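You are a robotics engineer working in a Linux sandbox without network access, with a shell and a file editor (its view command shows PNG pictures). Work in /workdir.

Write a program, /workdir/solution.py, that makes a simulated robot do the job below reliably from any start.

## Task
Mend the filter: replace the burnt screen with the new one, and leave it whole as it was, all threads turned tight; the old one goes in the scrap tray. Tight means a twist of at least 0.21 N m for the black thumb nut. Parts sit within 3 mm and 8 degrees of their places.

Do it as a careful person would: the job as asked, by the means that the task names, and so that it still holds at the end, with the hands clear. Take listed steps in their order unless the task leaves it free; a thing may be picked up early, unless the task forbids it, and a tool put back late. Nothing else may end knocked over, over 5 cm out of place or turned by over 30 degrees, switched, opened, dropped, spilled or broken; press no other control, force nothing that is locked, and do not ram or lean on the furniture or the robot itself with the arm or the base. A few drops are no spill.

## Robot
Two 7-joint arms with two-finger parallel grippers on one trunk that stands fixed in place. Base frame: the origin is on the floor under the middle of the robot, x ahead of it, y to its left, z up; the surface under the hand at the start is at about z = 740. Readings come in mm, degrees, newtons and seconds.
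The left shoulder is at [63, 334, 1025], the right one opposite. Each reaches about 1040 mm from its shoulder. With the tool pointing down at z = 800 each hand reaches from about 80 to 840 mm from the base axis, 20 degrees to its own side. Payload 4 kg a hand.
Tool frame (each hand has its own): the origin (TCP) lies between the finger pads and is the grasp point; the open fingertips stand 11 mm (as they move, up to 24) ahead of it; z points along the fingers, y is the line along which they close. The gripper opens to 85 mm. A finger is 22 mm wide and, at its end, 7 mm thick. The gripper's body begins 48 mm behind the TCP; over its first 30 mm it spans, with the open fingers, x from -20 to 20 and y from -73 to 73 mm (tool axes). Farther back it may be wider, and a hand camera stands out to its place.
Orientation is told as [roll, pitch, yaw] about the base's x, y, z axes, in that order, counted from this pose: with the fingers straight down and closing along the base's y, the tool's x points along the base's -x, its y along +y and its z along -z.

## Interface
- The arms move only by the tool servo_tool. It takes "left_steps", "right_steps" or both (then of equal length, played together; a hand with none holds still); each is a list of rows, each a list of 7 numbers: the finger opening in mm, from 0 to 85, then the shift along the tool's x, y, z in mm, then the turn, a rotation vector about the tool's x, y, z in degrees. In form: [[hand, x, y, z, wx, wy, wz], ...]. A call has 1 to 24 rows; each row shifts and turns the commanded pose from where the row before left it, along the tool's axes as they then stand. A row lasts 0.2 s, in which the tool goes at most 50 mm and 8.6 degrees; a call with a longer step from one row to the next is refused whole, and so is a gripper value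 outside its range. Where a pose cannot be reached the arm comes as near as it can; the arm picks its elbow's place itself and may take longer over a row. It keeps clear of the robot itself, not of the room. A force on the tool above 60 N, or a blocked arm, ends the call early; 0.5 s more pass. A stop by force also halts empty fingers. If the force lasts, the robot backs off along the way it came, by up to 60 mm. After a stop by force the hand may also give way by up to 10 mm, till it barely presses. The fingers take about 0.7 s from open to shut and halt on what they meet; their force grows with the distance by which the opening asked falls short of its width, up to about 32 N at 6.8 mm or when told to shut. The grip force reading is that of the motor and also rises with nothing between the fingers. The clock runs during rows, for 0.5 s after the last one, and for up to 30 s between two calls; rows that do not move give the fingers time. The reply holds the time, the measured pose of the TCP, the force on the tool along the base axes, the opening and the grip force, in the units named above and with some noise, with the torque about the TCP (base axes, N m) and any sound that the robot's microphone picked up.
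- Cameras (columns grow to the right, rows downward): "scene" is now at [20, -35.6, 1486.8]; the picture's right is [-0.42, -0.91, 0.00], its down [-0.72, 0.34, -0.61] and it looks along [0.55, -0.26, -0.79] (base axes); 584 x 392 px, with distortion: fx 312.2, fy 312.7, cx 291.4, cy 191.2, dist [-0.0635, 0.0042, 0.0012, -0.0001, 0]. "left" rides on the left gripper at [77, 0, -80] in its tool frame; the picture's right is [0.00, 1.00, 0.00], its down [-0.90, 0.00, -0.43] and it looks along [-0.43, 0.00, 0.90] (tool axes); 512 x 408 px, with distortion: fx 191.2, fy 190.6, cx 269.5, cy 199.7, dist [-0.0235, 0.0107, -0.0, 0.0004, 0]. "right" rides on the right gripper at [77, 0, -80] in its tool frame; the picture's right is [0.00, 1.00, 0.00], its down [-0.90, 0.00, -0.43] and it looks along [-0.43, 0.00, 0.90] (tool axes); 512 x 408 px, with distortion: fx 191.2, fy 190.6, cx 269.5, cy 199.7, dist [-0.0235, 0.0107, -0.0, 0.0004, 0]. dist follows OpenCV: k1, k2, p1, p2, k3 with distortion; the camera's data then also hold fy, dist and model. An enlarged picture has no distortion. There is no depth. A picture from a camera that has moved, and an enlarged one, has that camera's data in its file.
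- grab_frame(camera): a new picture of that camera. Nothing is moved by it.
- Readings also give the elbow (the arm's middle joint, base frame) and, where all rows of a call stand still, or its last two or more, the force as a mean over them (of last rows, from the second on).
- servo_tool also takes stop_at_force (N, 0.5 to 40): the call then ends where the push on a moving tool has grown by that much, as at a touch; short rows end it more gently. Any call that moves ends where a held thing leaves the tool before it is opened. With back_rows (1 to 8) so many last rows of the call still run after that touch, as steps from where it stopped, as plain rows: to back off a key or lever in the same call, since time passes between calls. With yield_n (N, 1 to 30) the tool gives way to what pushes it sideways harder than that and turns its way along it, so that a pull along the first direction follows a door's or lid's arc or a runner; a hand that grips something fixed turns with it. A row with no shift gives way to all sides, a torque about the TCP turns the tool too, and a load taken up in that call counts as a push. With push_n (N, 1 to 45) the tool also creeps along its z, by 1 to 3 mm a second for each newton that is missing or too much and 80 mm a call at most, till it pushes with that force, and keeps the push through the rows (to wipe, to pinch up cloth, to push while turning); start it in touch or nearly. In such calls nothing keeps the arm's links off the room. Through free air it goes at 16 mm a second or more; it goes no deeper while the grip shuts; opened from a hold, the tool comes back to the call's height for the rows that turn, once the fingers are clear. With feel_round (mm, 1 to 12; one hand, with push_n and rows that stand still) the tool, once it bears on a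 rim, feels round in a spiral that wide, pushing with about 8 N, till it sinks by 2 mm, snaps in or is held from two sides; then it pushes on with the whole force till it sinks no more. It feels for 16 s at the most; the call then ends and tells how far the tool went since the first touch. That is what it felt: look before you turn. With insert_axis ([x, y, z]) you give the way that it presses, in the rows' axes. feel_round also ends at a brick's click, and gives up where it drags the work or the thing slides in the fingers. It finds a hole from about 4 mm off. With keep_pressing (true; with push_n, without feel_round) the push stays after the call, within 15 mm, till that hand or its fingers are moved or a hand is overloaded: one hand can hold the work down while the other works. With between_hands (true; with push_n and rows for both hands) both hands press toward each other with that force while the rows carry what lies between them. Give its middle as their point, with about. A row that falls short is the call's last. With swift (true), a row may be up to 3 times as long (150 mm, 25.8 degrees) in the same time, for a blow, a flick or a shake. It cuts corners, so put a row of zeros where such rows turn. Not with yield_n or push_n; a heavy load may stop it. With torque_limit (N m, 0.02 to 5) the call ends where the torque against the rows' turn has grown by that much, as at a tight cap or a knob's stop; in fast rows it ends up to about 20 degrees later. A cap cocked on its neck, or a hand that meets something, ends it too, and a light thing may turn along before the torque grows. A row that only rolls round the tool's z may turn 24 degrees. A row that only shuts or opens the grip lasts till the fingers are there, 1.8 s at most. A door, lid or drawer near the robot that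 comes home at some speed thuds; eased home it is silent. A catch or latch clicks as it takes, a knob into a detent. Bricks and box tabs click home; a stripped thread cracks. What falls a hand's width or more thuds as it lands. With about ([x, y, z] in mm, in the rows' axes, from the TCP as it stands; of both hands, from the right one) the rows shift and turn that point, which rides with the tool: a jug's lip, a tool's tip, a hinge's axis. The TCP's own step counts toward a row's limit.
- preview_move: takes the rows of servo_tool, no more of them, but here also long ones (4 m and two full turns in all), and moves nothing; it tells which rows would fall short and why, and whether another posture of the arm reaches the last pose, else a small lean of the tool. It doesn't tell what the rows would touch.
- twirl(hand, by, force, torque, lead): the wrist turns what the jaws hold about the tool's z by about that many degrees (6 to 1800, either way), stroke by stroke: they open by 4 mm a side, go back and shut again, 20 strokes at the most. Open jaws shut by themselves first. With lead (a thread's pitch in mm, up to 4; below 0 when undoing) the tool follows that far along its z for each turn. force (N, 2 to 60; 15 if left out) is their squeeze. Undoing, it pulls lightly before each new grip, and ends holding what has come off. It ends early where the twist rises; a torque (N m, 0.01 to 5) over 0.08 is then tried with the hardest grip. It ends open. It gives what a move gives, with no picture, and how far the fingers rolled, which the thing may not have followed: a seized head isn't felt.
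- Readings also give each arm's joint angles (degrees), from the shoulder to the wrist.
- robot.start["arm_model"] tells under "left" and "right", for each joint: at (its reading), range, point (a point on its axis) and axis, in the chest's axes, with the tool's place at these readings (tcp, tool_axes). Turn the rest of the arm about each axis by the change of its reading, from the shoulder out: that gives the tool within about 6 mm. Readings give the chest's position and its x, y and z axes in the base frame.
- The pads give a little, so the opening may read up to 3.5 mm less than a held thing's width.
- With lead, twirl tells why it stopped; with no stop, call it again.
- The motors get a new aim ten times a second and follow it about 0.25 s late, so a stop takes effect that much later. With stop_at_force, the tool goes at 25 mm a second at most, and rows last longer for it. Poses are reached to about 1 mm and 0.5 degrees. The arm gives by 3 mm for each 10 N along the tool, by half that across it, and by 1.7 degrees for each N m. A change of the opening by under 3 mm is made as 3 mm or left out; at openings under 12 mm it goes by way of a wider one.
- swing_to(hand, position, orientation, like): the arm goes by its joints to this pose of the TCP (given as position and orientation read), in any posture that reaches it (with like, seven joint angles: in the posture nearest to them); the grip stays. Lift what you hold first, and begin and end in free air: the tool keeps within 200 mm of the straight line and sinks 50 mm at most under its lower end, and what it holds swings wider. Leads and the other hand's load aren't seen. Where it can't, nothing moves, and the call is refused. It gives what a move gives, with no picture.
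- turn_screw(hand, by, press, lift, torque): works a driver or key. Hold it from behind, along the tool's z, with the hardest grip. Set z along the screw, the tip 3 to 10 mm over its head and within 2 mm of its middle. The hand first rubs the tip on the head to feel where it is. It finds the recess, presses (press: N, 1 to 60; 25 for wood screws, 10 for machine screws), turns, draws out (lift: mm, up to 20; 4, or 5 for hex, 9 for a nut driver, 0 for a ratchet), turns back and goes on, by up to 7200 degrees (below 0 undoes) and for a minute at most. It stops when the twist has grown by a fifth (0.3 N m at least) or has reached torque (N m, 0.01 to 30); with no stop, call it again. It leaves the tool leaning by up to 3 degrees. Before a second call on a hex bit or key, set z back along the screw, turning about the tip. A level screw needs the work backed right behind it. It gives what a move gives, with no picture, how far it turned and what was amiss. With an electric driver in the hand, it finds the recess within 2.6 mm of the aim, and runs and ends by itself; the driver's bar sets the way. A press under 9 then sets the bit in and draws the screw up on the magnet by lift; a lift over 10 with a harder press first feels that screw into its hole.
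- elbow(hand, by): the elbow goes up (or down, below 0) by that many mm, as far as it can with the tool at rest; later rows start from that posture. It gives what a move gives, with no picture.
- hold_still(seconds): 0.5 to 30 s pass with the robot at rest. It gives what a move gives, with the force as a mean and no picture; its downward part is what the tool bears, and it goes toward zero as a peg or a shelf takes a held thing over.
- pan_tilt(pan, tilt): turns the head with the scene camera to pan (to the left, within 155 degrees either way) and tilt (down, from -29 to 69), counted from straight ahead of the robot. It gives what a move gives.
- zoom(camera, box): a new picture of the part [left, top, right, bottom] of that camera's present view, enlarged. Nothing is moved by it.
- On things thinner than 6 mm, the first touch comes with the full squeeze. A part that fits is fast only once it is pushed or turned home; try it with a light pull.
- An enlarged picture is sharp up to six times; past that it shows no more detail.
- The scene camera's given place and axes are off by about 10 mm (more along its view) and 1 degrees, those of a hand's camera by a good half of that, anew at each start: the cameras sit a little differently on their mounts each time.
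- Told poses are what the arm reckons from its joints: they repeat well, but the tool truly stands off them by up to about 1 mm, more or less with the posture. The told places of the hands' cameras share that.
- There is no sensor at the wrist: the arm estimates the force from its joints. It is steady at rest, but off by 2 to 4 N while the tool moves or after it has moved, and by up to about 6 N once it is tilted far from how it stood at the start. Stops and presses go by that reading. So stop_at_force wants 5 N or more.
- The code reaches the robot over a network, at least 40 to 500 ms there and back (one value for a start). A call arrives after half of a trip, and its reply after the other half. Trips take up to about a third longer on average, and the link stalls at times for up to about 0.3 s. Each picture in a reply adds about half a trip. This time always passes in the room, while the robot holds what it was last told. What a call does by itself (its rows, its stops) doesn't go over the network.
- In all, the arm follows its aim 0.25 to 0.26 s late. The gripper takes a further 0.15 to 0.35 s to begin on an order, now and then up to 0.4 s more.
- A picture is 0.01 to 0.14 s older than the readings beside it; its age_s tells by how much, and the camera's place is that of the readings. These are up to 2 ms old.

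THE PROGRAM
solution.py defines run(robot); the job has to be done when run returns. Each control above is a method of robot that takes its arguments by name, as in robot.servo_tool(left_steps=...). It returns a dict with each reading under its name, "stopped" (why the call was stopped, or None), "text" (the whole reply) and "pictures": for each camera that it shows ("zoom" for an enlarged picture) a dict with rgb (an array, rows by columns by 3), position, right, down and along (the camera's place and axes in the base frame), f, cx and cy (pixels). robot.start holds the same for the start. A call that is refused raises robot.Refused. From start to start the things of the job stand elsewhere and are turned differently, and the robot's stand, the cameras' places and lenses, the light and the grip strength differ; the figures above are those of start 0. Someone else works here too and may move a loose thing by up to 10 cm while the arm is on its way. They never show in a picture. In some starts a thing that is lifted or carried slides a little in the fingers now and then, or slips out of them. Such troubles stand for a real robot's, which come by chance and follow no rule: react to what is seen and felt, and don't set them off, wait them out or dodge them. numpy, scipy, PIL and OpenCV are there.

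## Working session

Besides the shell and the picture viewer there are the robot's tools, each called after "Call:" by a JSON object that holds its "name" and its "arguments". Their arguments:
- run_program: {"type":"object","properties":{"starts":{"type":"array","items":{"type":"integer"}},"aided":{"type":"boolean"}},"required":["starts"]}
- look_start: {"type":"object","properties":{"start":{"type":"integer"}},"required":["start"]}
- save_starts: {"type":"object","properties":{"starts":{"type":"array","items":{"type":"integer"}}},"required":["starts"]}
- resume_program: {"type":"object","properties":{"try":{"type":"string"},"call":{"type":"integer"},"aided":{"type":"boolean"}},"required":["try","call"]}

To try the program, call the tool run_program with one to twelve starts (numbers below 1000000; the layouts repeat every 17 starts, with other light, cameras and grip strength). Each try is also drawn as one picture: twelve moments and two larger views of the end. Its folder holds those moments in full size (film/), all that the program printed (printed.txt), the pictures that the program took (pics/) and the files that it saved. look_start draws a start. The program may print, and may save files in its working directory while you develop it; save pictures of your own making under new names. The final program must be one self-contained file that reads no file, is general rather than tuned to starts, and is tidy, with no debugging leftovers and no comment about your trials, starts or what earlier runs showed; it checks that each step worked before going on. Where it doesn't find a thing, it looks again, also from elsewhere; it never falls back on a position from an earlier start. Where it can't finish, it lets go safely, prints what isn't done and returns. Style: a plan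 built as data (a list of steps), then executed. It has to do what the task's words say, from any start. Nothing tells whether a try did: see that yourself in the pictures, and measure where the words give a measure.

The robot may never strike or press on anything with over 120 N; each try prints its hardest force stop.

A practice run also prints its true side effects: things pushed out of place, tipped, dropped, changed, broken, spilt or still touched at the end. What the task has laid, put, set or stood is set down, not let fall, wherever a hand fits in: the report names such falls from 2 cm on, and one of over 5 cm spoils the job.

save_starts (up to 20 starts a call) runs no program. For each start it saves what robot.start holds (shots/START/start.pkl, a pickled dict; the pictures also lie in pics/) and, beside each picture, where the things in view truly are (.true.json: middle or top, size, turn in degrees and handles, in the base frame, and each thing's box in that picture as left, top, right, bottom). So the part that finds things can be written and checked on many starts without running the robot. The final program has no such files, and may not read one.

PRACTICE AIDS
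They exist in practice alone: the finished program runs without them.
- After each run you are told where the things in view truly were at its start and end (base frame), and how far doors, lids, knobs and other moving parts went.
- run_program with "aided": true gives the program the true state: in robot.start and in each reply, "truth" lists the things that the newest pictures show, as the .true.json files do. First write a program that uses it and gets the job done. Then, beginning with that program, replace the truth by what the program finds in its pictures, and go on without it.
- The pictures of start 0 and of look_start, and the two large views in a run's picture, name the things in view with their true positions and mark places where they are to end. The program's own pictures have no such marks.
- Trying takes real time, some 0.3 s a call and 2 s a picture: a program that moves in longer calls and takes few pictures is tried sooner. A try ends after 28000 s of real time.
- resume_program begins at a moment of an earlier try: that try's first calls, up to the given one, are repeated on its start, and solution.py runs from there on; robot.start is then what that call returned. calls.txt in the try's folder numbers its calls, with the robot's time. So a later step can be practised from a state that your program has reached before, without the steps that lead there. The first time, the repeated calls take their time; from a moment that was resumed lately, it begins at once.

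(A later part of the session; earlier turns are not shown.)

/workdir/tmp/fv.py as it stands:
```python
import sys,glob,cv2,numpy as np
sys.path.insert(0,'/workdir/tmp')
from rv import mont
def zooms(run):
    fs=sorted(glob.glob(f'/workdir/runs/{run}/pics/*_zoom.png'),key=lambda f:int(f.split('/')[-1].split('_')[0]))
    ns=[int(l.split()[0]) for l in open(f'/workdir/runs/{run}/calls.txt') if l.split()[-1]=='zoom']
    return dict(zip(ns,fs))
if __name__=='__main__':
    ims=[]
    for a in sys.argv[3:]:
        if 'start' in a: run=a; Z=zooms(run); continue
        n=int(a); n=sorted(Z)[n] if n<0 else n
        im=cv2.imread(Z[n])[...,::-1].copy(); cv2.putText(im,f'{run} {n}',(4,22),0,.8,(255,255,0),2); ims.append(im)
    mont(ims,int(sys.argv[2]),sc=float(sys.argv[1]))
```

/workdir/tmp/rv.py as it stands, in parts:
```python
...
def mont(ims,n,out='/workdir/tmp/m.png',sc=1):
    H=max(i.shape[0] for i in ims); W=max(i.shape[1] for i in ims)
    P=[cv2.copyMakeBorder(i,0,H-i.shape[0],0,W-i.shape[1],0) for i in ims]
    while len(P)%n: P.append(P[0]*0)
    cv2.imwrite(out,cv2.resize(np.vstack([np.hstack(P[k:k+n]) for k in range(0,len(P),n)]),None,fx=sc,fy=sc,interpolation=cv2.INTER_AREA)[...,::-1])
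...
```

View /workdir/tmp/m.png

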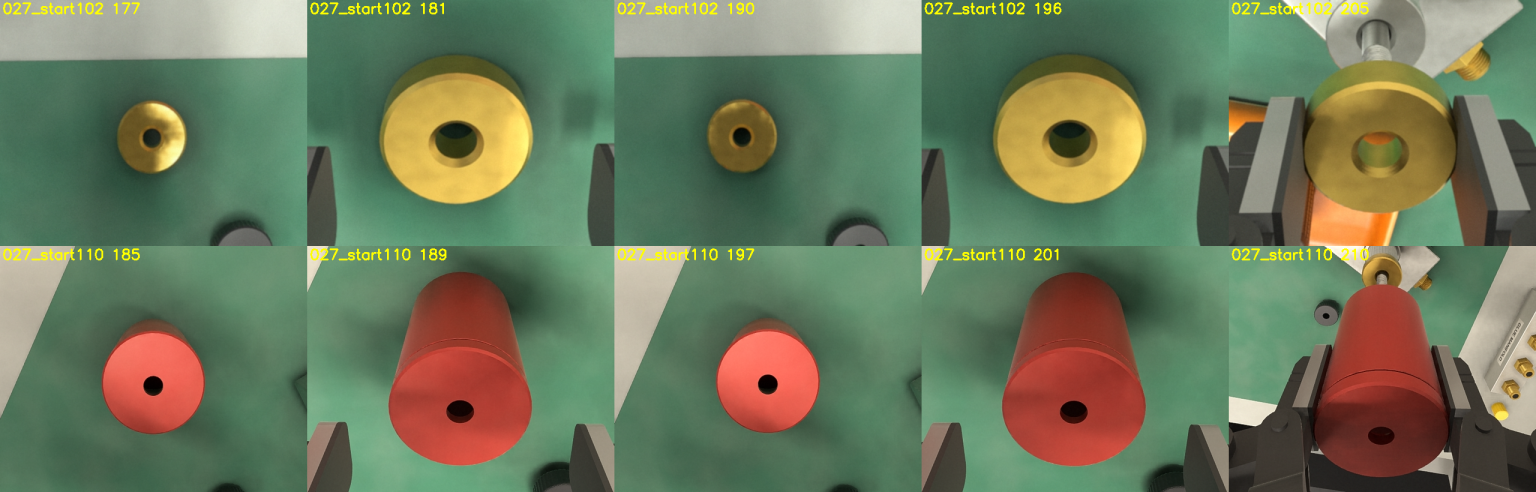

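Call:
{"name": "run_program", "arguments": {"starts": [112,113,114,115,116,117,118,2041,30517,777001]}}

```text
start 112: the program ran to its end; ended at 847 s after 260 calls; force stops 0; side effects: none; picture: runs/028_start112/film.png
truly, at the start (base frame, mm): glue filter base middle [661.0, -86.0, 804.0], turned -46.0 degrees; new screen middle [553.0, 29.0, 766.0], turned -81.0 degrees; filter bell middle [661.0, -86.0, 815.0], turned -46.0 degrees; black thumb nut middle [661.0, -86.0, 862.0], turned -46.0 degrees; scrap tray top [485.0, -207.0, 745.0], turned -85.0 degrees; tub middle [490.0, 220.0, 765.0], turned -90.0 degrees; yellow port cap middle [435.0, -325.0, 749.0], turned -90.0 degrees; scrap tray middle [485.0, -207.0, 756.0], turned -85.0 degrees; yellow port cap middle [490.0, -325.0, 749.0], turned -90.0 degrees; yellow port cap middle [435.0, -380.0, 749.0], turned -90.0 degrees; yellow port cap middle [490.0, -380.0, 749.0], turned -90.0 degrees; towel middle [706.0, 203.0, 758.0], its own corners [[689.0, 206.0, 741.0], [680.0, 134.0, 743.0], [658.0, 144.0, 749.0], [726.0, 317.0, 741.0]], 24% lying open; glue manifold middle [615.0, -355.0, 763.0], turned 180.0 degrees
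truly, at the end (base frame, mm): glue filter base middle [661.0, -87.0, 804.0], turned -46.0 degrees; new screen middle [661.0, -87.0, 809.0], turned -119.0 degrees; filter bell middle [661.0, -87.0, 815.0], turned -46.0 degrees; black thumb nut middle [661.0, -87.0, 862.0], turned -86.0 degrees; burnt screen middle [485.0, -207.0, 770.0], turned -38.0 degrees; scrap tray top [485.0, -207.0, 745.0], turned -85.0 degrees; scrap tray middle [485.0, -207.0, 756.0], turned -85.0 degrees; yellow port cap middle [435.0, -325.0, 749.0], turned -90.0 degrees; yellow port cap middle [490.0, -325.0, 749.0], turned -90.0 degrees; yellow port cap middle [435.0, -380.0, 749.0], turned -90.0 degrees; yellow port cap middle [490.0, -380.0, 749.0], turned -90.0 degrees; test record slip middle [425.0, 490.0, 881.0], its own corners [[375.0, 524.0, 880.0], [375.0, 456.0, 881.0], [475.0, 456.0, 880.0], [475.0, 524.0, 880.0]], 100% lying open; rubber stamp middle [540.0, 505.0, 918.0], turned -90.0 degrees; glue manifold middle [615.0, -355.0, 763.0], turned 180.0 degrees; test record slip middle [429.0, 562.0, 881.0], its own corners [[379.0, 596.0, 880.0], [379.0, 528.0, 880.0], [479.0, 528.0, 880.0], [479.0, 596.0, 880.0]], 100% lying open; ink pad middle [535.0, 605.0, 886.0], turned -88.0 degrees
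truly, parts that move: bronze bush slides from 0 (shut) to 10 (open) mm: 0 at the start, 0 to 0 on the way, 0 at the end
The new screen is in, the thumb nut is tight, and the burnt screen is in the scrap tray.

start 113: the program ran to its end; ended at 755 s after 262 calls; force stops 0; side effects: none; picture: runs/028_start113/film.png
truly, at the start (base frame, mm): glue filter base middle [598.0, -66.0, 804.0], turned -107.0 degrees; new screen middle [433.0, 18.0, 766.0], turned -77.0 degrees; filter bell middle [598.0, -66.0, 815.0], turned -107.0 degrees; black thumb nut middle [598.0, -66.0, 862.0], turned -107.0 degrees; scrap tray top [409.0, -175.0, 745.0], turned -64.0 degrees; tub middle [390.0, 220.0, 765.0], turned -90.0 degrees; towel middle [606.0, 203.0, 758.0], its own corners [[589.0, 206.0, 741.0], [580.0, 134.0, 743.0], [558.0, 144.0, 749.0], [626.0, 317.0, 741.0]], 24% lying open; scrap tray middle [409.0, -175.0, 756.0], turned -64.0 degrees; yellow port cap middle [390.0, -325.0, 749.0], turned -90.0 degrees; yellow port cap middle [335.0, -325.0, 749.0], turned -90.0 degrees; yellow port cap middle [390.0, -380.0, 749.0], turned -90.0 degrees; glue manifold middle [515.0, -355.0, 763.0], turned 180.0 degrees; yellow port cap middle [335.0, -380.0, 749.0], turned -90.0 degrees; rubber stamp middle [440.0, 505.0, 918.0], turned -90.0 degrees; test record slip middle [325.0, 490.0, 881.0], its own corners [[275.0, 524.0, 880.0], [275.0, 456.0, 881.0], [375.0, 456.0, 880.0], [375.0, 524.0, 880.0]], 100% lying open
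truly, at the end (base frame, mm): glue filter base middle [598.0, -66.0, 804.0], turned -107.0 degrees; new screen middle [597.0, -67.0, 809.0], turned -96.0 degrees; filter bell middle [598.0, -67.0, 815.0], turned -107.0 degrees; black thumb nut middle [598.0, -66.0, 862.0], turned 57.0 degrees; burnt screen middle [409.0, -176.0, 770.0], turned -134.0 degrees; scrap tray top [409.0, -175.0, 745.0], turned -64.0 degrees; scrap tray middle [409.0, -175.0, 756.0], turned -64.0 degrees; rubber stamp middle [440.0, 505.0, 918.0], turned -90.0 degrees; yellow port cap middle [390.0, -325.0, 749.0], turned -90.0 degrees; yellow port cap middle [335.0, -325.0, 749.0], turned -90.0 degrees; test record slip middle [325.0, 490.0, 881.0], its own corners [[275.0, 524.0, 880.0], [275.0, 456.0, 881.0], [375.0, 456.0, 880.0], [375.0, 524.0, 880.0]], 100% lying open; yellow port cap middle [390.0, -380.0, 749.0], turned -90.0 degrees; yellow port cap middle [335.0, -380.0, 749.0], turned -90.0 degrees; glue manifold middle [515.0, -355.0, 763.0], turned 180.0 degrees; test record slip middle [329.0, 562.0, 881.0], its own corners [[279.0, 596.0, 880.0], [279.0, 528.0, 880.0], [379.0, 528.0, 880.0], [379.0, 596.0, 880.0]], 100% lying open; bronze bush middle [540.0, 585.0, 912.0], slid to 0.0 (shut 0.0, open 10.0)
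truly, parts that move: bronze bush slides from 0 (shut) to 10 (open) mm: 0 at the start, 0 to 0 on the way, 0 at the end; press ram slides from 0 (shut) to 26 (open) mm: 0 at the start, 0 to 0 on the way, 0 at the end; press lever turns from 0 (shut) to 105 (open) degrees: -0 at the start, -0 to -0 on the way, -0 at the end
The new screen is in, the thumb nut is tight, and the burnt screen is in the scrap tray.

start 114: the program ran to its end; ended at 815 s after 263 calls; force stops 0; side effects: none; picture: runs/028_start114/film.png
truly, at the start (base frame, mm): glue filter base middle [729.0, -156.0, 804.0], turned -77.0 degrees; new screen middle [707.0, -37.0, 766.0], turned -106.0 degrees; filter bell middle [729.0, -156.0, 815.0], turned -77.0 degrees; black thumb nut middle [729.0, -156.0, 862.0], turned -77.0 degrees; scrap tray top [578.0, -223.0, 745.0], turned -84.0 degrees; yellow port cap middle [535.0, -375.0, 749.0], turned -90.0 degrees; tub middle [590.0, 170.0, 765.0], turned -90.0 degrees; yellow port cap middle [535.0, -430.0, 749.0], turned -90.0 degrees; yellow port cap middle [590.0, -375.0, 749.0], turned -90.0 degrees; scrap tray middle [578.0, -223.0, 756.0], turned -84.0 degrees; yellow port cap middle [590.0, -430.0, 749.0], turned -90.0 degrees; test record slip middle [525.0, 440.0, 881.0], its own corners [[475.0, 474.0, 880.0], [475.0, 406.0, 881.0], [575.0, 406.0, 880.0], [575.0, 474.0, 880.0]], 100% lying open
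truly, at the end (base frame, mm): glue filter base middle [729.0, -156.0, 804.0], turned -77.0 degrees; new screen middle [728.0, -156.0, 809.0], turned 180.0 degrees; filter bell middle [728.0, -156.0, 815.0], turned -77.0 degrees; black thumb nut middle [729.0, -156.0, 862.0], turned -135.0 degrees; burnt screen middle [578.0, -223.0, 770.0], turned -62.0 degrees; scrap tray top [578.0, -223.0, 745.0], turned -84.0 degrees; scrap tray middle [578.0, -223.0, 756.0], turned -84.0 degrees; yellow port cap middle [535.0, -375.0, 749.0], turned -90.0 degrees; yellow port cap middle [590.0, -375.0, 749.0], turned -90.0 degrees; test record slip middle [525.0, 440.0, 881.0], its own corners [[475.0, 474.0, 880.0], [475.0, 406.0, 881.0], [575.0, 406.0, 880.0], [575.0, 474.0, 880.0]], 100% lying open; yellow port cap middle [535.0, -430.0, 749.0], turned -90.0 degrees; yellow port cap middle [590.0, -430.0, 749.0], turned -90.0 degrees; test record slip middle [529.0, 512.0, 881.0], its own corners [[479.0, 546.0, 880.0], [479.0, 478.0, 880.0], [579.0, 478.0, 880.0], [579.0, 546.0, 880.0]], 100% lying open; glue manifold middle [715.0, -405.0, 763.0], turned 180.0 degrees; rubber stamp middle [640.0, 455.0, 918.0], turned -90.0 degrees; test record slip middle [525.0, 584.0, 881.0], its own corners [[475.0, 618.0, 880.0], [475.0, 550.0, 880.0], [575.0, 550.0, 880.0], [575.0, 618.0, 880.0]], 100% lying open
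The new screen is in, the thumb nut is tight, and the burnt screen is in the scrap tray.

start 115: the program ran to its end; ended at 770 s after 265 calls; force stops 0; side effects: none; picture: runs/028_start115/film.png
truly, at the start (base frame, mm): glue filter base middle [604.0, -137.0, 804.0], turned -94.0 degrees; new screen middle [572.0, 5.0, 766.0], turned -100.0 degrees; filter bell middle [604.0, -137.0, 815.0], turned -94.0 degrees; black thumb nut middle [604.0, -137.0, 862.0], turned -94.0 degrees; scrap tray top [486.0, -193.0, 745.0], turned -104.0 degrees; yellow port cap middle [490.0, -380.0, 749.0], turned -90.0 degrees; yellow port cap middle [435.0, -380.0, 749.0], turned -90.0 degrees; yellow port cap middle [490.0, -325.0, 749.0], turned -90.0 degrees; glue manifold middle [615.0, -355.0, 763.0], turned 180.0 degrees; tub middle [490.0, 220.0, 765.0], turned -90.0 degrees; yellow port cap middle [435.0, -325.0, 749.0], turned -90.0 degrees; scrap tray middle [486.0, -193.0, 756.0], turned -104.0 degrees; towel middle [706.0, 203.0, 758.0], its own corners [[689.0, 206.0, 741.0], [680.0, 134.0, 743.0], [658.0, 144.0, 749.0], [726.0, 317.0, 741.0]], 24% lying open; test record slip middle [425.0, 490.0, 881.0], its own corners [[375.0, 524.0, 880.0], [375.0, 456.0, 881.0], [475.0, 456.0, 880.0], [475.0, 524.0, 880.0]], 100% lying open
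truly, at the end (base frame, mm): glue filter base middle [604.0, -137.0, 804.0], turned -94.0 degrees; new screen middle [603.0, -137.0, 809.0], turned -110.0 degrees; filter bell middle [603.0, -137.0, 815.0], turned -94.0 degrees; black thumb nut middle [604.0, -137.0, 862.0], turned 83.0 degrees; burnt screen middle [486.0, -192.0, 770.0], turned -159.0 degrees; scrap tray top [486.0, -193.0, 745.0], turned -104.0 degrees; scrap tray middle [486.0, -193.0, 756.0], turned -104.0 degrees; test record slip middle [425.0, 490.0, 881.0], its own corners [[375.0, 524.0, 880.0], [375.0, 456.0, 881.0], [475.0, 456.0, 880.0], [475.0, 524.0, 880.0]], 100% lying open; yellow port cap middle [435.0, -325.0, 749.0], turned -90.0 degrees; yellow port cap middle [490.0, -325.0, 749.0], turned -90.0 degrees; rubber stamp middle [540.0, 505.0, 918.0], turned -90.0 degrees; yellow port cap middle [435.0, -380.0, 749.0], turned -90.0 degrees; yellow port cap middle [490.0, -380.0, 749.0], turned -90.0 degrees; test record slip middle [429.0, 562.0, 881.0], its own corners [[379.0, 596.0, 880.0], [379.0, 528.0, 880.0], [479.0, 528.0, 880.0], [479.0, 596.0, 880.0]], 100% lying open; glue manifold middle [615.0, -355.0, 763.0], turned 180.0 degrees; ink pad middle [535.0, 605.0, 886.0], turned -88.0 degrees
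truly, parts that move: bronze bush slides from 0 (shut) to 10 (open) mm: 0 at the start, 0 to 0 on the way, 0 at the end
The new screen is in, the thumb nut is tight, and the burnt screen is in the scrap tray.

start 116: the program ran to its end; ended at 759 s after 264 calls; force stops 0; side effects: none; picture: runs/028_start116/film.png
truly, at the start (base frame, mm): glue filter base middle [627.0, -260.0, 804.0], turned -114.0 degrees; new screen middle [499.0, -75.0, 766.0], turned -85.0 degrees; filter bell middle [627.0, -260.0, 815.0], turned -114.0 degrees; black thumb nut middle [627.0, -260.0, 862.0], turned -114.0 degrees; scrap tray top [457.0, -253.0, 745.0], turned -114.0 degrees; tub middle [440.0, 120.0, 765.0], turned -90.0 degrees; yellow port cap middle [440.0, -480.0, 749.0], turned -90.0 degrees; yellow port cap middle [385.0, -480.0, 749.0], turned -90.0 degrees; yellow port cap middle [440.0, -425.0, 749.0], turned -90.0 degrees; glue manifold middle [565.0, -455.0, 763.0], turned 180.0 degrees; yellow port cap middle [385.0, -425.0, 749.0], turned -90.0 degrees; test record slip middle [375.0, 390.0, 881.0], its own corners [[325.0, 424.0, 880.0], [325.0, 356.0, 881.0], [425.0, 356.0, 880.0], [425.0, 424.0, 880.0]], 100% lying open; towel middle [656.0, 104.0, 758.0], its own corners [[639.0, 106.0, 741.0], [630.0, 34.0, 743.0], [608.0, 44.0, 749.0], [676.0, 218.0, 741.0]], 24% lying open; scrap tray middle [457.0, -253.0, 756.0], turned -114.0 degrees; rubber stamp middle [490.0, 405.0, 918.0], turned -90.0 degrees
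truly, at the end (base frame, mm): glue filter base middle [627.0, -260.0, 804.0], turned -114.0 degrees; new screen middle [627.0, -261.0, 809.0], turned -123.0 degrees; filter bell middle [627.0, -260.0, 815.0], turned -114.0 degrees; black thumb nut middle [627.0, -260.0, 862.0], turned 63.0 degrees; burnt screen middle [457.0, -253.0, 770.0], turned -121.0 degrees; scrap tray top [457.0, -253.0, 745.0], turned -114.0 degrees; rubber stamp middle [490.0, 405.0, 918.0], turned -90.0 degrees; scrap tray middle [457.0, -253.0, 756.0], turned -114.0 degrees; test record slip middle [375.0, 390.0, 881.0], its own corners [[325.0, 424.0, 880.0], [325.0, 356.0, 881.0], [425.0, 356.0, 880.0], [425.0, 424.0, 880.0]], 100% lying open; test record slip middle [379.0, 462.0, 881.0], its own corners [[329.0, 496.0, 880.0], [329.0, 428.0, 880.0], [429.0, 428.0, 880.0], [429.0, 496.0, 880.0]], 100% lying open; yellow port cap middle [440.0, -425.0, 749.0], turned -90.0 degrees; yellow port cap middle [385.0, -425.0, 749.0], turned -90.0 degrees; ink pad middle [485.0, 505.0, 886.0], turned -88.0 degrees; test record slip middle [375.0, 534.0, 881.0], its own corners [[325.0, 568.0, 880.0], [325.0, 500.0, 880.0], [425.0, 500.0, 880.0], [425.0, 568.0, 880.0]], 100% lying open; bronze bush middle [590.0, 485.0, 912.0], slid to 0.0 (shut 0.0, open 10.0); yellow port cap middle [440.0, -480.0, 749.0], turned -90.0 degrees
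truly, parts that move: bronze bush slides from 0 (shut) to 10 (open) mm: 0 at the start, 0 to 0 on the way, 0 at the end; press ram slides from 0 (shut) to 26 (open) mm: 0 at the start, 0 to 0 on the way, 0 at the end
The new screen is in, the thumb nut is tight, and the burnt screen is in the scrap tray.

start 117: the program ran to its end; ended at 821 s after 260 calls; force stops 0; side effects: none; picture: runs/028_start117/film.png
truly, at the start (base frame, mm): glue filter base middle [697.0, -143.0, 804.0], turned -57.0 degrees; new screen middle [597.0, 23.0, 766.0], turned -97.0 degrees; filter bell middle [697.0, -143.0, 815.0], turned -57.0 degrees; black thumb nut middle [697.0, -143.0, 862.0], turned -57.0 degrees; scrap tray top [515.0, -186.0, 745.0], turned -96.0 degrees; yellow port cap middle [490.0, -380.0, 749.0], turned -90.0 degrees; yellow port cap middle [490.0, -325.0, 749.0], turned -90.0 degrees; yellow port cap middle [435.0, -380.0, 749.0], turned -90.0 degrees; yellow port cap middle [435.0, -325.0, 749.0], turned -90.0 degrees; glue manifold middle [615.0, -355.0, 763.0], turned 180.0 degrees; tub middle [490.0, 220.0, 765.0], turned -90.0 degrees; scrap tray middle [515.0, -186.0, 756.0], turned -96.0 degrees; towel middle [706.0, 203.0, 758.0], its own corners [[689.0, 206.0, 741.0], [680.0, 134.0, 743.0], [658.0, 144.0, 749.0], [726.0, 317.0, 741.0]], 24% lying open; test record slip middle [425.0, 490.0, 881.0], its own corners [[375.0, 524.0, 880.0], [375.0, 456.0, 881.0], [475.0, 456.0, 880.0], [475.0, 524.0, 880.0]], 100% lying open; rubber stamp middle [540.0, 505.0, 918.0], turned -90.0 degrees
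truly, at the end (base frame, mm): glue filter base middle [696.0, -143.0, 804.0], turned -57.0 degrees; new screen middle [696.0, -143.0, 809.0], turned -140.0 degrees; filter bell middle [697.0, -143.0, 815.0], turned -61.0 degrees; black thumb nut middle [696.0, -143.0, 862.0], turned -106.0 degrees; burnt screen middle [516.0, -187.0, 770.0], turned -59.0 degrees; scrap tray top [515.0, -186.0, 745.0], turned -96.0 degrees; scrap tray middle [515.0, -186.0, 756.0], turned -96.0 degrees; yellow port cap middle [490.0, -325.0, 749.0], turned -90.0 degrees; yellow port cap middle [435.0, -325.0, 749.0], turned -90.0 degrees; test record slip middle [425.0, 490.0, 881.0], its own corners [[375.0, 524.0, 880.0], [375.0, 456.0, 881.0], [475.0, 456.0, 880.0], [475.0, 524.0, 880.0]], 100% lying open; yellow port cap middle [490.0, -380.0, 749.0], turned -90.0 degrees; yellow port cap middle [435.0, -380.0, 749.0], turned -90.0 degrees; rubber stamp middle [540.0, 505.0, 918.0], turned -90.0 degrees; glue manifold middle [615.0, -355.0, 763.0], turned 180.0 degrees; test record slip middle [429.0, 562.0, 881.0], its own corners [[379.0, 596.0, 880.0], [379.0, 528.0, 880.0], [479.0, 528.0, 880.0], [479.0, 596.0, 880.0]], 100% lying open; ink pad middle [535.0, 605.0, 886.0], turned -88.0 degrees
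truly, parts that move: bronze bush slides from 0 (shut) to 10 (open) mm: 0 at the start, 0 to 0 on the way, 0 at the end
The new screen is in, the thumb nut is tight, and the burnt screen is in the scrap tray.

start 118: the program ran to its end; ended at 752 s after 270 calls; force stops 0; side effects: none; picture: runs/028_start118/film.png
truly, at the start (base frame, mm): glue filter base middle [669.0, -39.0, 804.0], turned -123.0 degrees; new screen middle [542.0, 8.0, 766.0], turned -65.0 degrees; filter bell middle [669.0, -39.0, 815.0], turned -123.0 degrees; black thumb nut middle [669.0, -39.0, 862.0], turned -123.0 degrees; scrap tray top [515.0, -152.0, 745.0], turned -97.0 degrees; yellow port cap middle [490.0, -325.0, 749.0], turned -90.0 degrees; yellow port cap middle [435.0, -325.0, 749.0], turned -90.0 degrees; yellow port cap middle [490.0, -380.0, 749.0], turned -90.0 degrees; yellow port cap middle [435.0, -380.0, 749.0], turned -90.0 degrees; scrap tray middle [515.0, -152.0, 756.0], turned -97.0 degrees; glue manifold middle [615.0, -355.0, 763.0], turned 180.0 degrees; tub middle [490.0, 220.0, 765.0], turned -90.0 degrees; test record slip middle [425.0, 490.0, 881.0], its own corners [[375.0, 524.0, 880.0], [375.0, 456.0, 881.0], [475.0, 456.0, 880.0], [475.0, 524.0, 880.0]], 100% lying open; rubber stamp middle [540.0, 505.0, 918.0], turned -90.0 degrees
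truly, at the end (base frame, mm): glue filter base middle [669.0, -39.0, 804.0], turned -123.0 degrees; new screen middle [669.0, -39.0, 809.0], turned -69.0 degrees; filter bell middle [669.0, -40.0, 815.0], turned -122.0 degrees; black thumb nut middle [669.0, -39.0, 862.0], turned -169.0 degrees; burnt screen middle [516.0, -152.0, 770.0], turned -134.0 degrees; scrap tray top [515.0, -152.0, 745.0], turned -97.0 degrees; scrap tray middle [515.0, -152.0, 756.0], turned -97.0 degrees; test record slip middle [425.0, 490.0, 881.0], its own corners [[375.0, 524.0, 880.0], [375.0, 456.0, 881.0], [475.0, 456.0, 880.0], [475.0, 524.0, 880.0]], 100% lying open; yellow port cap middle [490.0, -325.0, 749.0], turned -90.0 degrees; yellow port cap middle [435.0, -325.0, 749.0], turned -90.0 degrees; rubber stamp middle [540.0, 505.0, 918.0], turned -90.0 degrees; yellow port cap middle [490.0, -380.0, 749.0], turned -90.0 degrees; yellow port cap middle [435.0, -380.0, 749.0], turned -90.0 degrees; glue manifold middle [615.0, -355.0, 763.0], turned 180.0 degrees; test record slip middle [429.0, 562.0, 881.0], its own corners [[379.0, 596.0, 880.0], [379.0, 528.0, 880.0], [479.0, 528.0, 880.0], [479.0, 596.0, 880.0]], 100% lying open; ink pad middle [535.0, 605.0, 886.0], turned -88.0 degrees
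The new screen is in, the thumb nut is tight, and the burnt screen is in the scrap tray.

start 2041: the program ran to its end; ended at 802 s after 270 calls; force stops 0; side effects: none; picture: runs/028_start2041/film.png
truly, at the start (base frame, mm): glue filter base middle [716.0, -238.0, 804.0], turned -105.0 degrees; new screen middle [673.0, -42.0, 766.0], turned -82.0 degrees; filter bell middle [716.0, -238.0, 815.0], turned -105.0 degrees; black thumb nut middle [716.0, -238.0, 862.0], turned -105.0 degrees; scrap tray top [579.0, -256.0, 745.0], turned -93.0 degrees; yellow port cap middle [535.0, -375.0, 749.0], turned -90.0 degrees; tub middle [590.0, 170.0, 765.0], turned -90.0 degrees; yellow port cap middle [535.0, -430.0, 749.0], turned -90.0 degrees; scrap tray middle [579.0, -256.0, 756.0], turned -93.0 degrees; yellow port cap middle [590.0, -375.0, 749.0], turned -90.0 degrees; yellow port cap middle [590.0, -430.0, 749.0], turned -90.0 degrees; towel middle [806.0, 154.0, 758.0], its own corners [[789.0, 156.0, 741.0], [780.0, 84.0, 743.0], [758.0, 94.0, 749.0], [826.0, 268.0, 741.0]], 24% lying open; glue manifold middle [715.0, -405.0, 763.0], turned 180.0 degrees
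truly, at the end (base frame, mm): glue filter base middle [716.0, -238.0, 804.0], turned -105.0 degrees; new screen middle [715.0, -238.0, 809.0], turned -97.0 degrees; filter bell middle [716.0, -238.0, 815.0], turned -111.0 degrees; black thumb nut middle [716.0, -238.0, 862.0], turned -146.0 degrees; burnt screen middle [581.0, -256.0, 770.0], turned -138.0 degrees; scrap tray top [579.0, -256.0, 745.0], turned -93.0 degrees; scrap tray middle [579.0, -256.0, 756.0], turned -93.0 degrees; yellow port cap middle [535.0, -375.0, 749.0], turned -90.0 degrees; yellow port cap middle [590.0, -375.0, 749.0], turned -90.0 degrees; test record slip middle [525.0, 440.0, 881.0], its own corners [[475.0, 474.0, 880.0], [475.0, 406.0, 881.0], [575.0, 406.0, 880.0], [575.0, 474.0, 880.0]], 100% lying open; yellow port cap middle [535.0, -430.0, 749.0], turned -90.0 degrees; yellow port cap middle [590.0, -430.0, 749.0], turned -90.0 degrees; test record slip middle [529.0, 512.0, 881.0], its own corners [[479.0, 546.0, 880.0], [479.0, 478.0, 880.0], [579.0, 478.0, 880.0], [579.0, 546.0, 880.0]], 100% lying open; glue manifold middle [715.0, -405.0, 763.0], turned 180.0 degrees; rubber stamp middle [640.0, 455.0, 918.0], turned -90.0 degrees; ink pad middle [635.0, 555.0, 886.0], turned -88.0 degrees
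The new screen is in, the thumb nut is tight, and the burnt screen is in the scrap tray.

start 30517: the program ran to its end; ended at 736 s after 281 calls; force stops 0; side effects: none; picture: runs/028_start30517/film.png
truly, at the start (base frame, mm): glue filter base middle [473.0, -80.0, 804.0], turned -100.0 degrees; new screen middle [608.0, -38.0, 766.0], turned -98.0 degrees; filter bell middle [473.0, -80.0, 815.0], turned -100.0 degrees; black thumb nut middle [473.0, -80.0, 862.0], turned -100.0 degrees; scrap tray top [513.0, -237.0, 745.0], turned -76.0 degrees; yellow port cap middle [435.0, -375.0, 749.0], turned -90.0 degrees; yellow port cap middle [490.0, -375.0, 749.0], turned -90.0 degrees; scrap tray middle [513.0, -237.0, 756.0], turned -76.0 degrees; yellow port cap middle [435.0, -430.0, 749.0], turned -90.0 degrees; yellow port cap middle [490.0, -430.0, 749.0], turned -90.0 degrees; glue manifold middle [615.0, -405.0, 763.0], turned 180.0 degrees; tub middle [490.0, 170.0, 765.0], turned -90.0 degrees
truly, at the end (base frame, mm): glue filter base middle [473.0, -80.0, 804.0], turned -100.0 degrees; new screen middle [474.0, -80.0, 809.0], turned -97.0 degrees; filter bell middle [473.0, -80.0, 815.0], turned -101.0 degrees; black thumb nut middle [473.0, -80.0, 862.0], turned 112.0 degrees; burnt screen middle [511.0, -236.0, 770.0], turned -148.0 degrees; scrap tray top [513.0, -237.0, 745.0], turned -76.0 degrees; scrap tray middle [513.0, -237.0, 756.0], turned -76.0 degrees; test record slip middle [425.0, 440.0, 881.0], its own corners [[375.0, 474.0, 880.0], [375.0, 406.0, 881.0], [475.0, 406.0, 880.0], [475.0, 474.0, 880.0]], 100% lying open; rubber stamp middle [540.0, 455.0, 918.0], turned -90.0 degrees; yellow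 port cap middle [490.0, -375.0, 749.0], turned -90.0 degrees; yellow port cap middle [435.0, -375.0, 749.0], turned -90.0 degrees; test record slip middle [429.0, 512.0, 881.0], its own corners [[379.0, 546.0, 880.0], [379.0, 478.0, 880.0], [479.0, 478.0, 880.0], [479.0, 546.0, 880.0]], 100% lying open; yellow port cap middle [490.0, -430.0, 749.0], turned -90.0 degrees; yellow port cap middle [435.0, -430.0, 749.0], turned -90.0 degrees; glue manifold middle [615.0, -405.0, 763.0], turned 180.0 degrees; test record slip middle [425.0, 584.0, 881.0], its own corners [[375.0, 618.0, 880.0], [375.0, 550.0, 880.0], [475.0, 550.0, 880.0], [475.0, 618.0, 880.0]], 100% lying open
truly, parts that move: bronze bush slides from 0 (shut) to 10 (open) mm: 0 at the start, 0 to 0 on the way, 0 at the end
The new screen is in, the thumb nut is tight, and the burnt screen is in the scrap tray.

start 777001: the program ran to its end; ended at 839 s after 261 calls; force stops 0; side effects: none; picture: runs/028_start777001/film.png
truly, at the start (base frame, mm): glue filter base middle [669.0, -39.0, 804.0], turned -123.0 degrees; new screen middle [542.0, 8.0, 766.0], turned -65.0 degrees; filter bell middle [669.0, -39.0, 815.0], turned -123.0 degrees; black thumb nut middle [669.0, -39.0, 862.0], turned -123.0 degrees; scrap tray top [515.0, -152.0, 745.0], turned -97.0 degrees; scrap tray middle [515.0, -152.0, 756.0], turned -97.0 degrees; yellow port cap middle [490.0, -325.0, 749.0], turned -90.0 degrees; yellow port cap middle [435.0, -325.0, 749.0], turned -90.0 degrees; tub middle [490.0, 220.0, 765.0], turned -90.0 degrees; yellow port cap middle [490.0, -380.0, 749.0], turned -90.0 degrees; yellow port cap middle [435.0, -380.0, 749.0], turned -90.0 degrees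; glue manifold middle [615.0, -355.0, 763.0], turned 180.0 degrees; test record slip middle [425.0, 490.0, 881.0], its own corners [[375.0, 524.0, 880.0], [375.0, 456.0, 881.0], [475.0, 456.0, 880.0], [475.0, 524.0, 880.0]], 100% lying open; rubber stamp middle [540.0, 505.0, 918.0], turned -90.0 degrees; towel middle [706.0, 203.0, 758.0], its own corners [[689.0, 206.0, 741.0], [680.0, 134.0, 743.0], [658.0, 144.0, 749.0], [726.0, 317.0, 741.0]], 24% lying open
truly, at the end (base frame, mm): glue filter base middle [669.0, -39.0, 804.0], turned -123.0 degrees; new screen middle [669.0, -39.0, 809.0], turned -70.0 degrees; filter bell middle [669.0, -40.0, 815.0], turned -123.0 degrees; black thumb nut middle [669.0, -39.0, 862.0], turned -169.0 degrees; burnt screen middle [516.0, -153.0, 770.0], turned -134.0 degrees; scrap tray top [515.0, -152.0, 745.0], turned -97.0 degrees; scrap tray middle [515.0, -152.0, 756.0], turned -97.0 degrees; test record slip middle [425.0, 490.0, 881.0], its own corners [[375.0, 524.0, 880.0], [375.0, 456.0, 881.0], [475.0, 456.0, 880.0], [475.0, 524.0, 880.0]], 100% lying open; yellow port cap middle [490.0, -325.0, 749.0], turned -90.0 degrees; yellow port cap middle [435.0, -325.0, 749.0], turned -90.0 degrees; rubber stamp middle [540.0, 505.0, 918.0], turned -90.0 degrees; yellow port cap middle [490.0, -380.0, 749.0], turned -90.0 degrees; yellow port cap middle [435.0, -380.0, 749.0], turned -90.0 degrees; glue manifold middle [615.0, -355.0, 763.0], turned 180.0 degrees; test record slip middle [429.0, 562.0, 881.0], its own corners [[379.0, 596.0, 880.0], [379.0, 528.0, 880.0], [479.0, 528.0, 880.0], [479.0, 596.0, 880.0]], 100% lying open; ink pad middle [535.0, 605.0, 886.0], turned -88.0 degrees
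The new screen is in, the thumb nut is tight, and the burnt screen is in the scrap tray.
```

```bash
cd /workdir; for r in runs/028_*; do echo $r twirls:$(grep -c twirl $r/calls.txt) hold_still:$(grep hold_still $r/calls.txt | tr '\n' ';'); done; cat > tmp/fin.py <<'E'
import sys; sys.path.insert(0,'/workdir/tmp')
from fv import *
import os
ims=[]
for d in sorted(glob.glob('/workdir/runs/027_*'))+sorted(glob.glob('/workdir/runs/028_*')):
    run=os.path.basename(d); Z=zooms(run); ns=sorted(Z)
    tw=[int(l.split()[0]) for l in open(d+'/calls.txt') if l.split()[-1]=='twirl']
    before=[n for n in ns if n<tw[3]]
    # last pictures before the bell goes on show the retainer on the rod; the last one before the final twirl shows the nut
    import json
    def brass(n):
        im=cv2.imread(Z[n]); h=cv2.cvtColor(im,cv2.COLOR_BGR2HSV)
        return ((h[...,0]<6)|(h[...,0]>174))&(h[...,1]>90)
    pick=before[-12]
    for n in (pick,[n for n in ns if n<tw[-1]][-1]):
        im=cv2.imread(Z[n])[...,::-1].copy(); cv2.putText(im,f'{run[9:]} #{n}',(4,34),0,1.2,(255,255,0),3); ims.append(im)
mont(ims,8,sc=0.37)
E
python tmp/fin.py; cmp solution.py dev/main.py && cmp solution.py runs/028_start112/solution.py && echo same
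```

```text
runs/028_start112 twirls:6 hold_still:
runs/028_start113 twirls:6 hold_still:
runs/028_start114 twirls:6 hold_still:
runs/028_start115 twirls:6 hold_still:
runs/028_start116 twirls:6 hold_still:
runs/028_start117 twirls:6 hold_still:
runs/028_start118 twirls:7 hold_still:
runs/028_start2041 twirls:6 hold_still:79 320.8 s hold_still;
runs/028_start30517 twirls:6 hold_still:
runs/028_start777001 twirls:6 hold_still:
same
```

View /workdir/tmp/m.png

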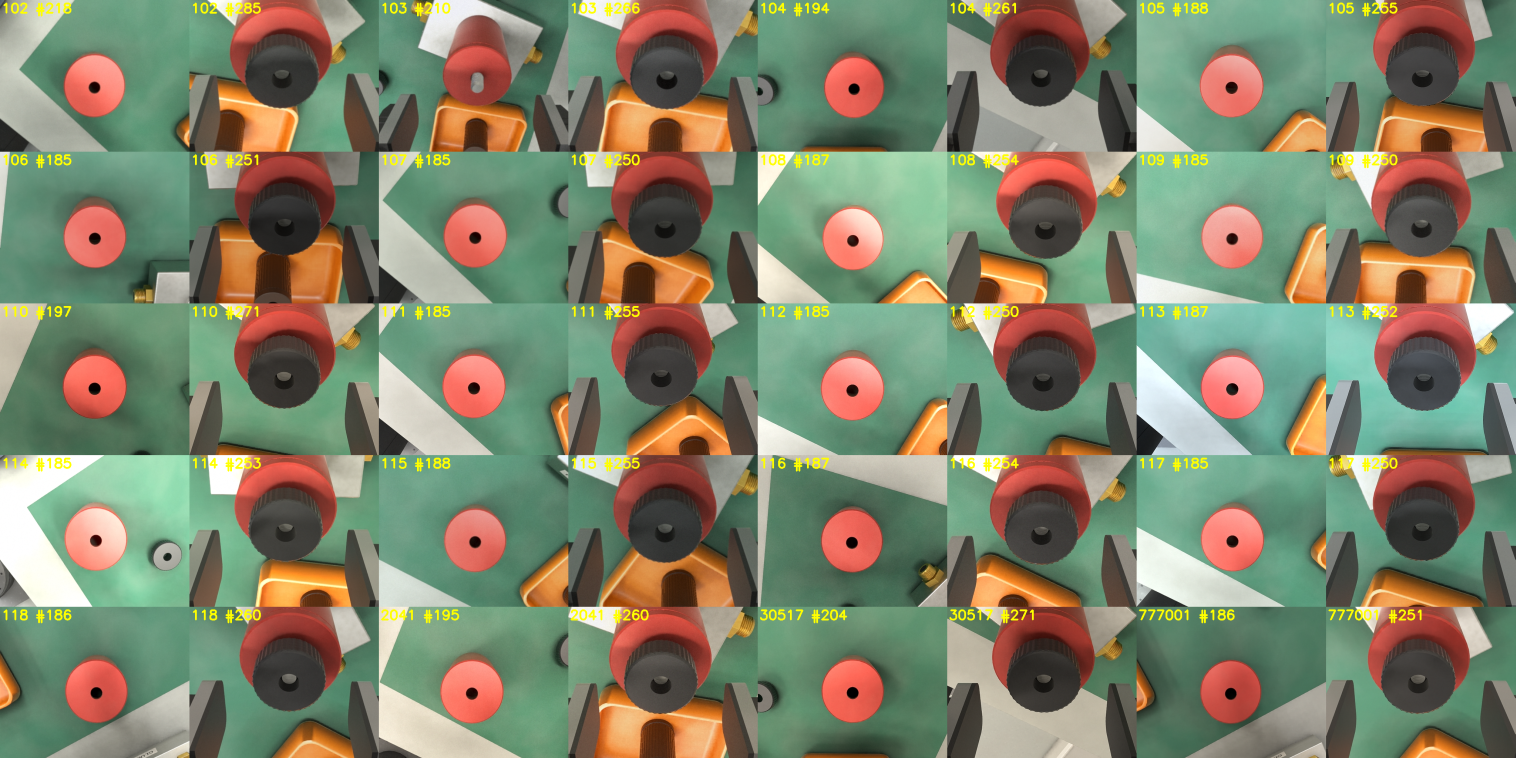

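```bash
cd /workdir; cat > tmp/fin2.py <<'E'
import sys; sys.path.insert(0,'/workdir/tmp')
from fv import *
import os
ims=[]
def add(run,Z,n):
    im=cv2.imread(Z[n])[...,::-1].copy(); cv2.putText(im,f'{run[9:]} #{n}',(4,34),0,1.2,(255,255,0),3); ims.append(im)
for d in sorted(glob.glob('/workdir/runs/027_*'))+sorted(glob.glob('/workdir/runs/028_*')):
    run=os.path.basename(d); Z=zooms(run); ns=sorted(Z)
    tw=[int(l.split()[0]) for l in open(d+'/calls.txt') if l.split()[-1]=='twirl']
    before=[n for n in ns if n<tw[3]]
    add(run,Z,before[{'103':-19,'110':-15}.get(run[9:],-13)])
run='028_start2041'; Z=zooms(run); ns=sorted(Z)
for n in [n for n in ns if n<79][-3:]+[n for n in ns if n>79][:5]: add(run,Z,n)
mont(ims,7,sc=0.42)
E
python tmp/fin2.py; awk '$1>=66 && $1<=96 {printf "%s:%s:%s ", $1,$2,$4}' runs/028_start2041/calls.txt
```

```text
66:298.8:servo_tool 67:300.1:servo_tool 68:302.0:servo_tool 69:303.3:servo_tool 70:303.5:zoom 71:305.6:servo_tool 72:305.8:zoom 73:307.2:servo_tool 74:307.5:zoom 75:308.8:servo_tool 76:312.5:servo_tool 77:314.5:servo_tool 78:319.1:servo_tool 79:320.8:hold_still 80:322.6:servo_tool 81:323.9:servo_tool 82:324.1:zoom 83:325.5:servo_tool 84:325.7:zoom 85:327.1:servo_tool 86:330.7:servo_tool 87:332.5:servo_tool 88:338.8:servo_tool 89:341.6:servo_tool 90:341.8:zoom 91:343.2:servo_tool 92:343.4:zoom 93:344.9:servo_tool 94:352.3:servo_tool 95:354.8:servo_tool 96:356.1:servo_tool 
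```

View /workdir/tmp/m.png

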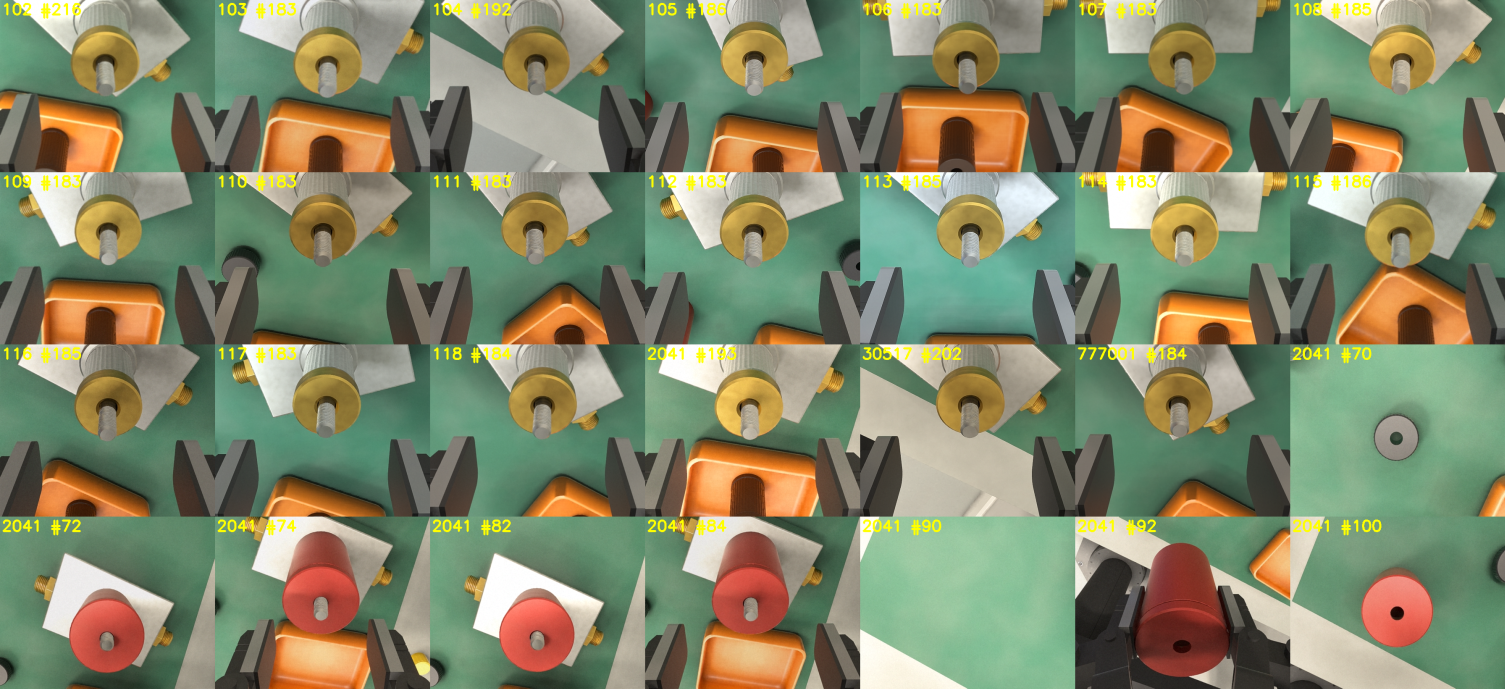

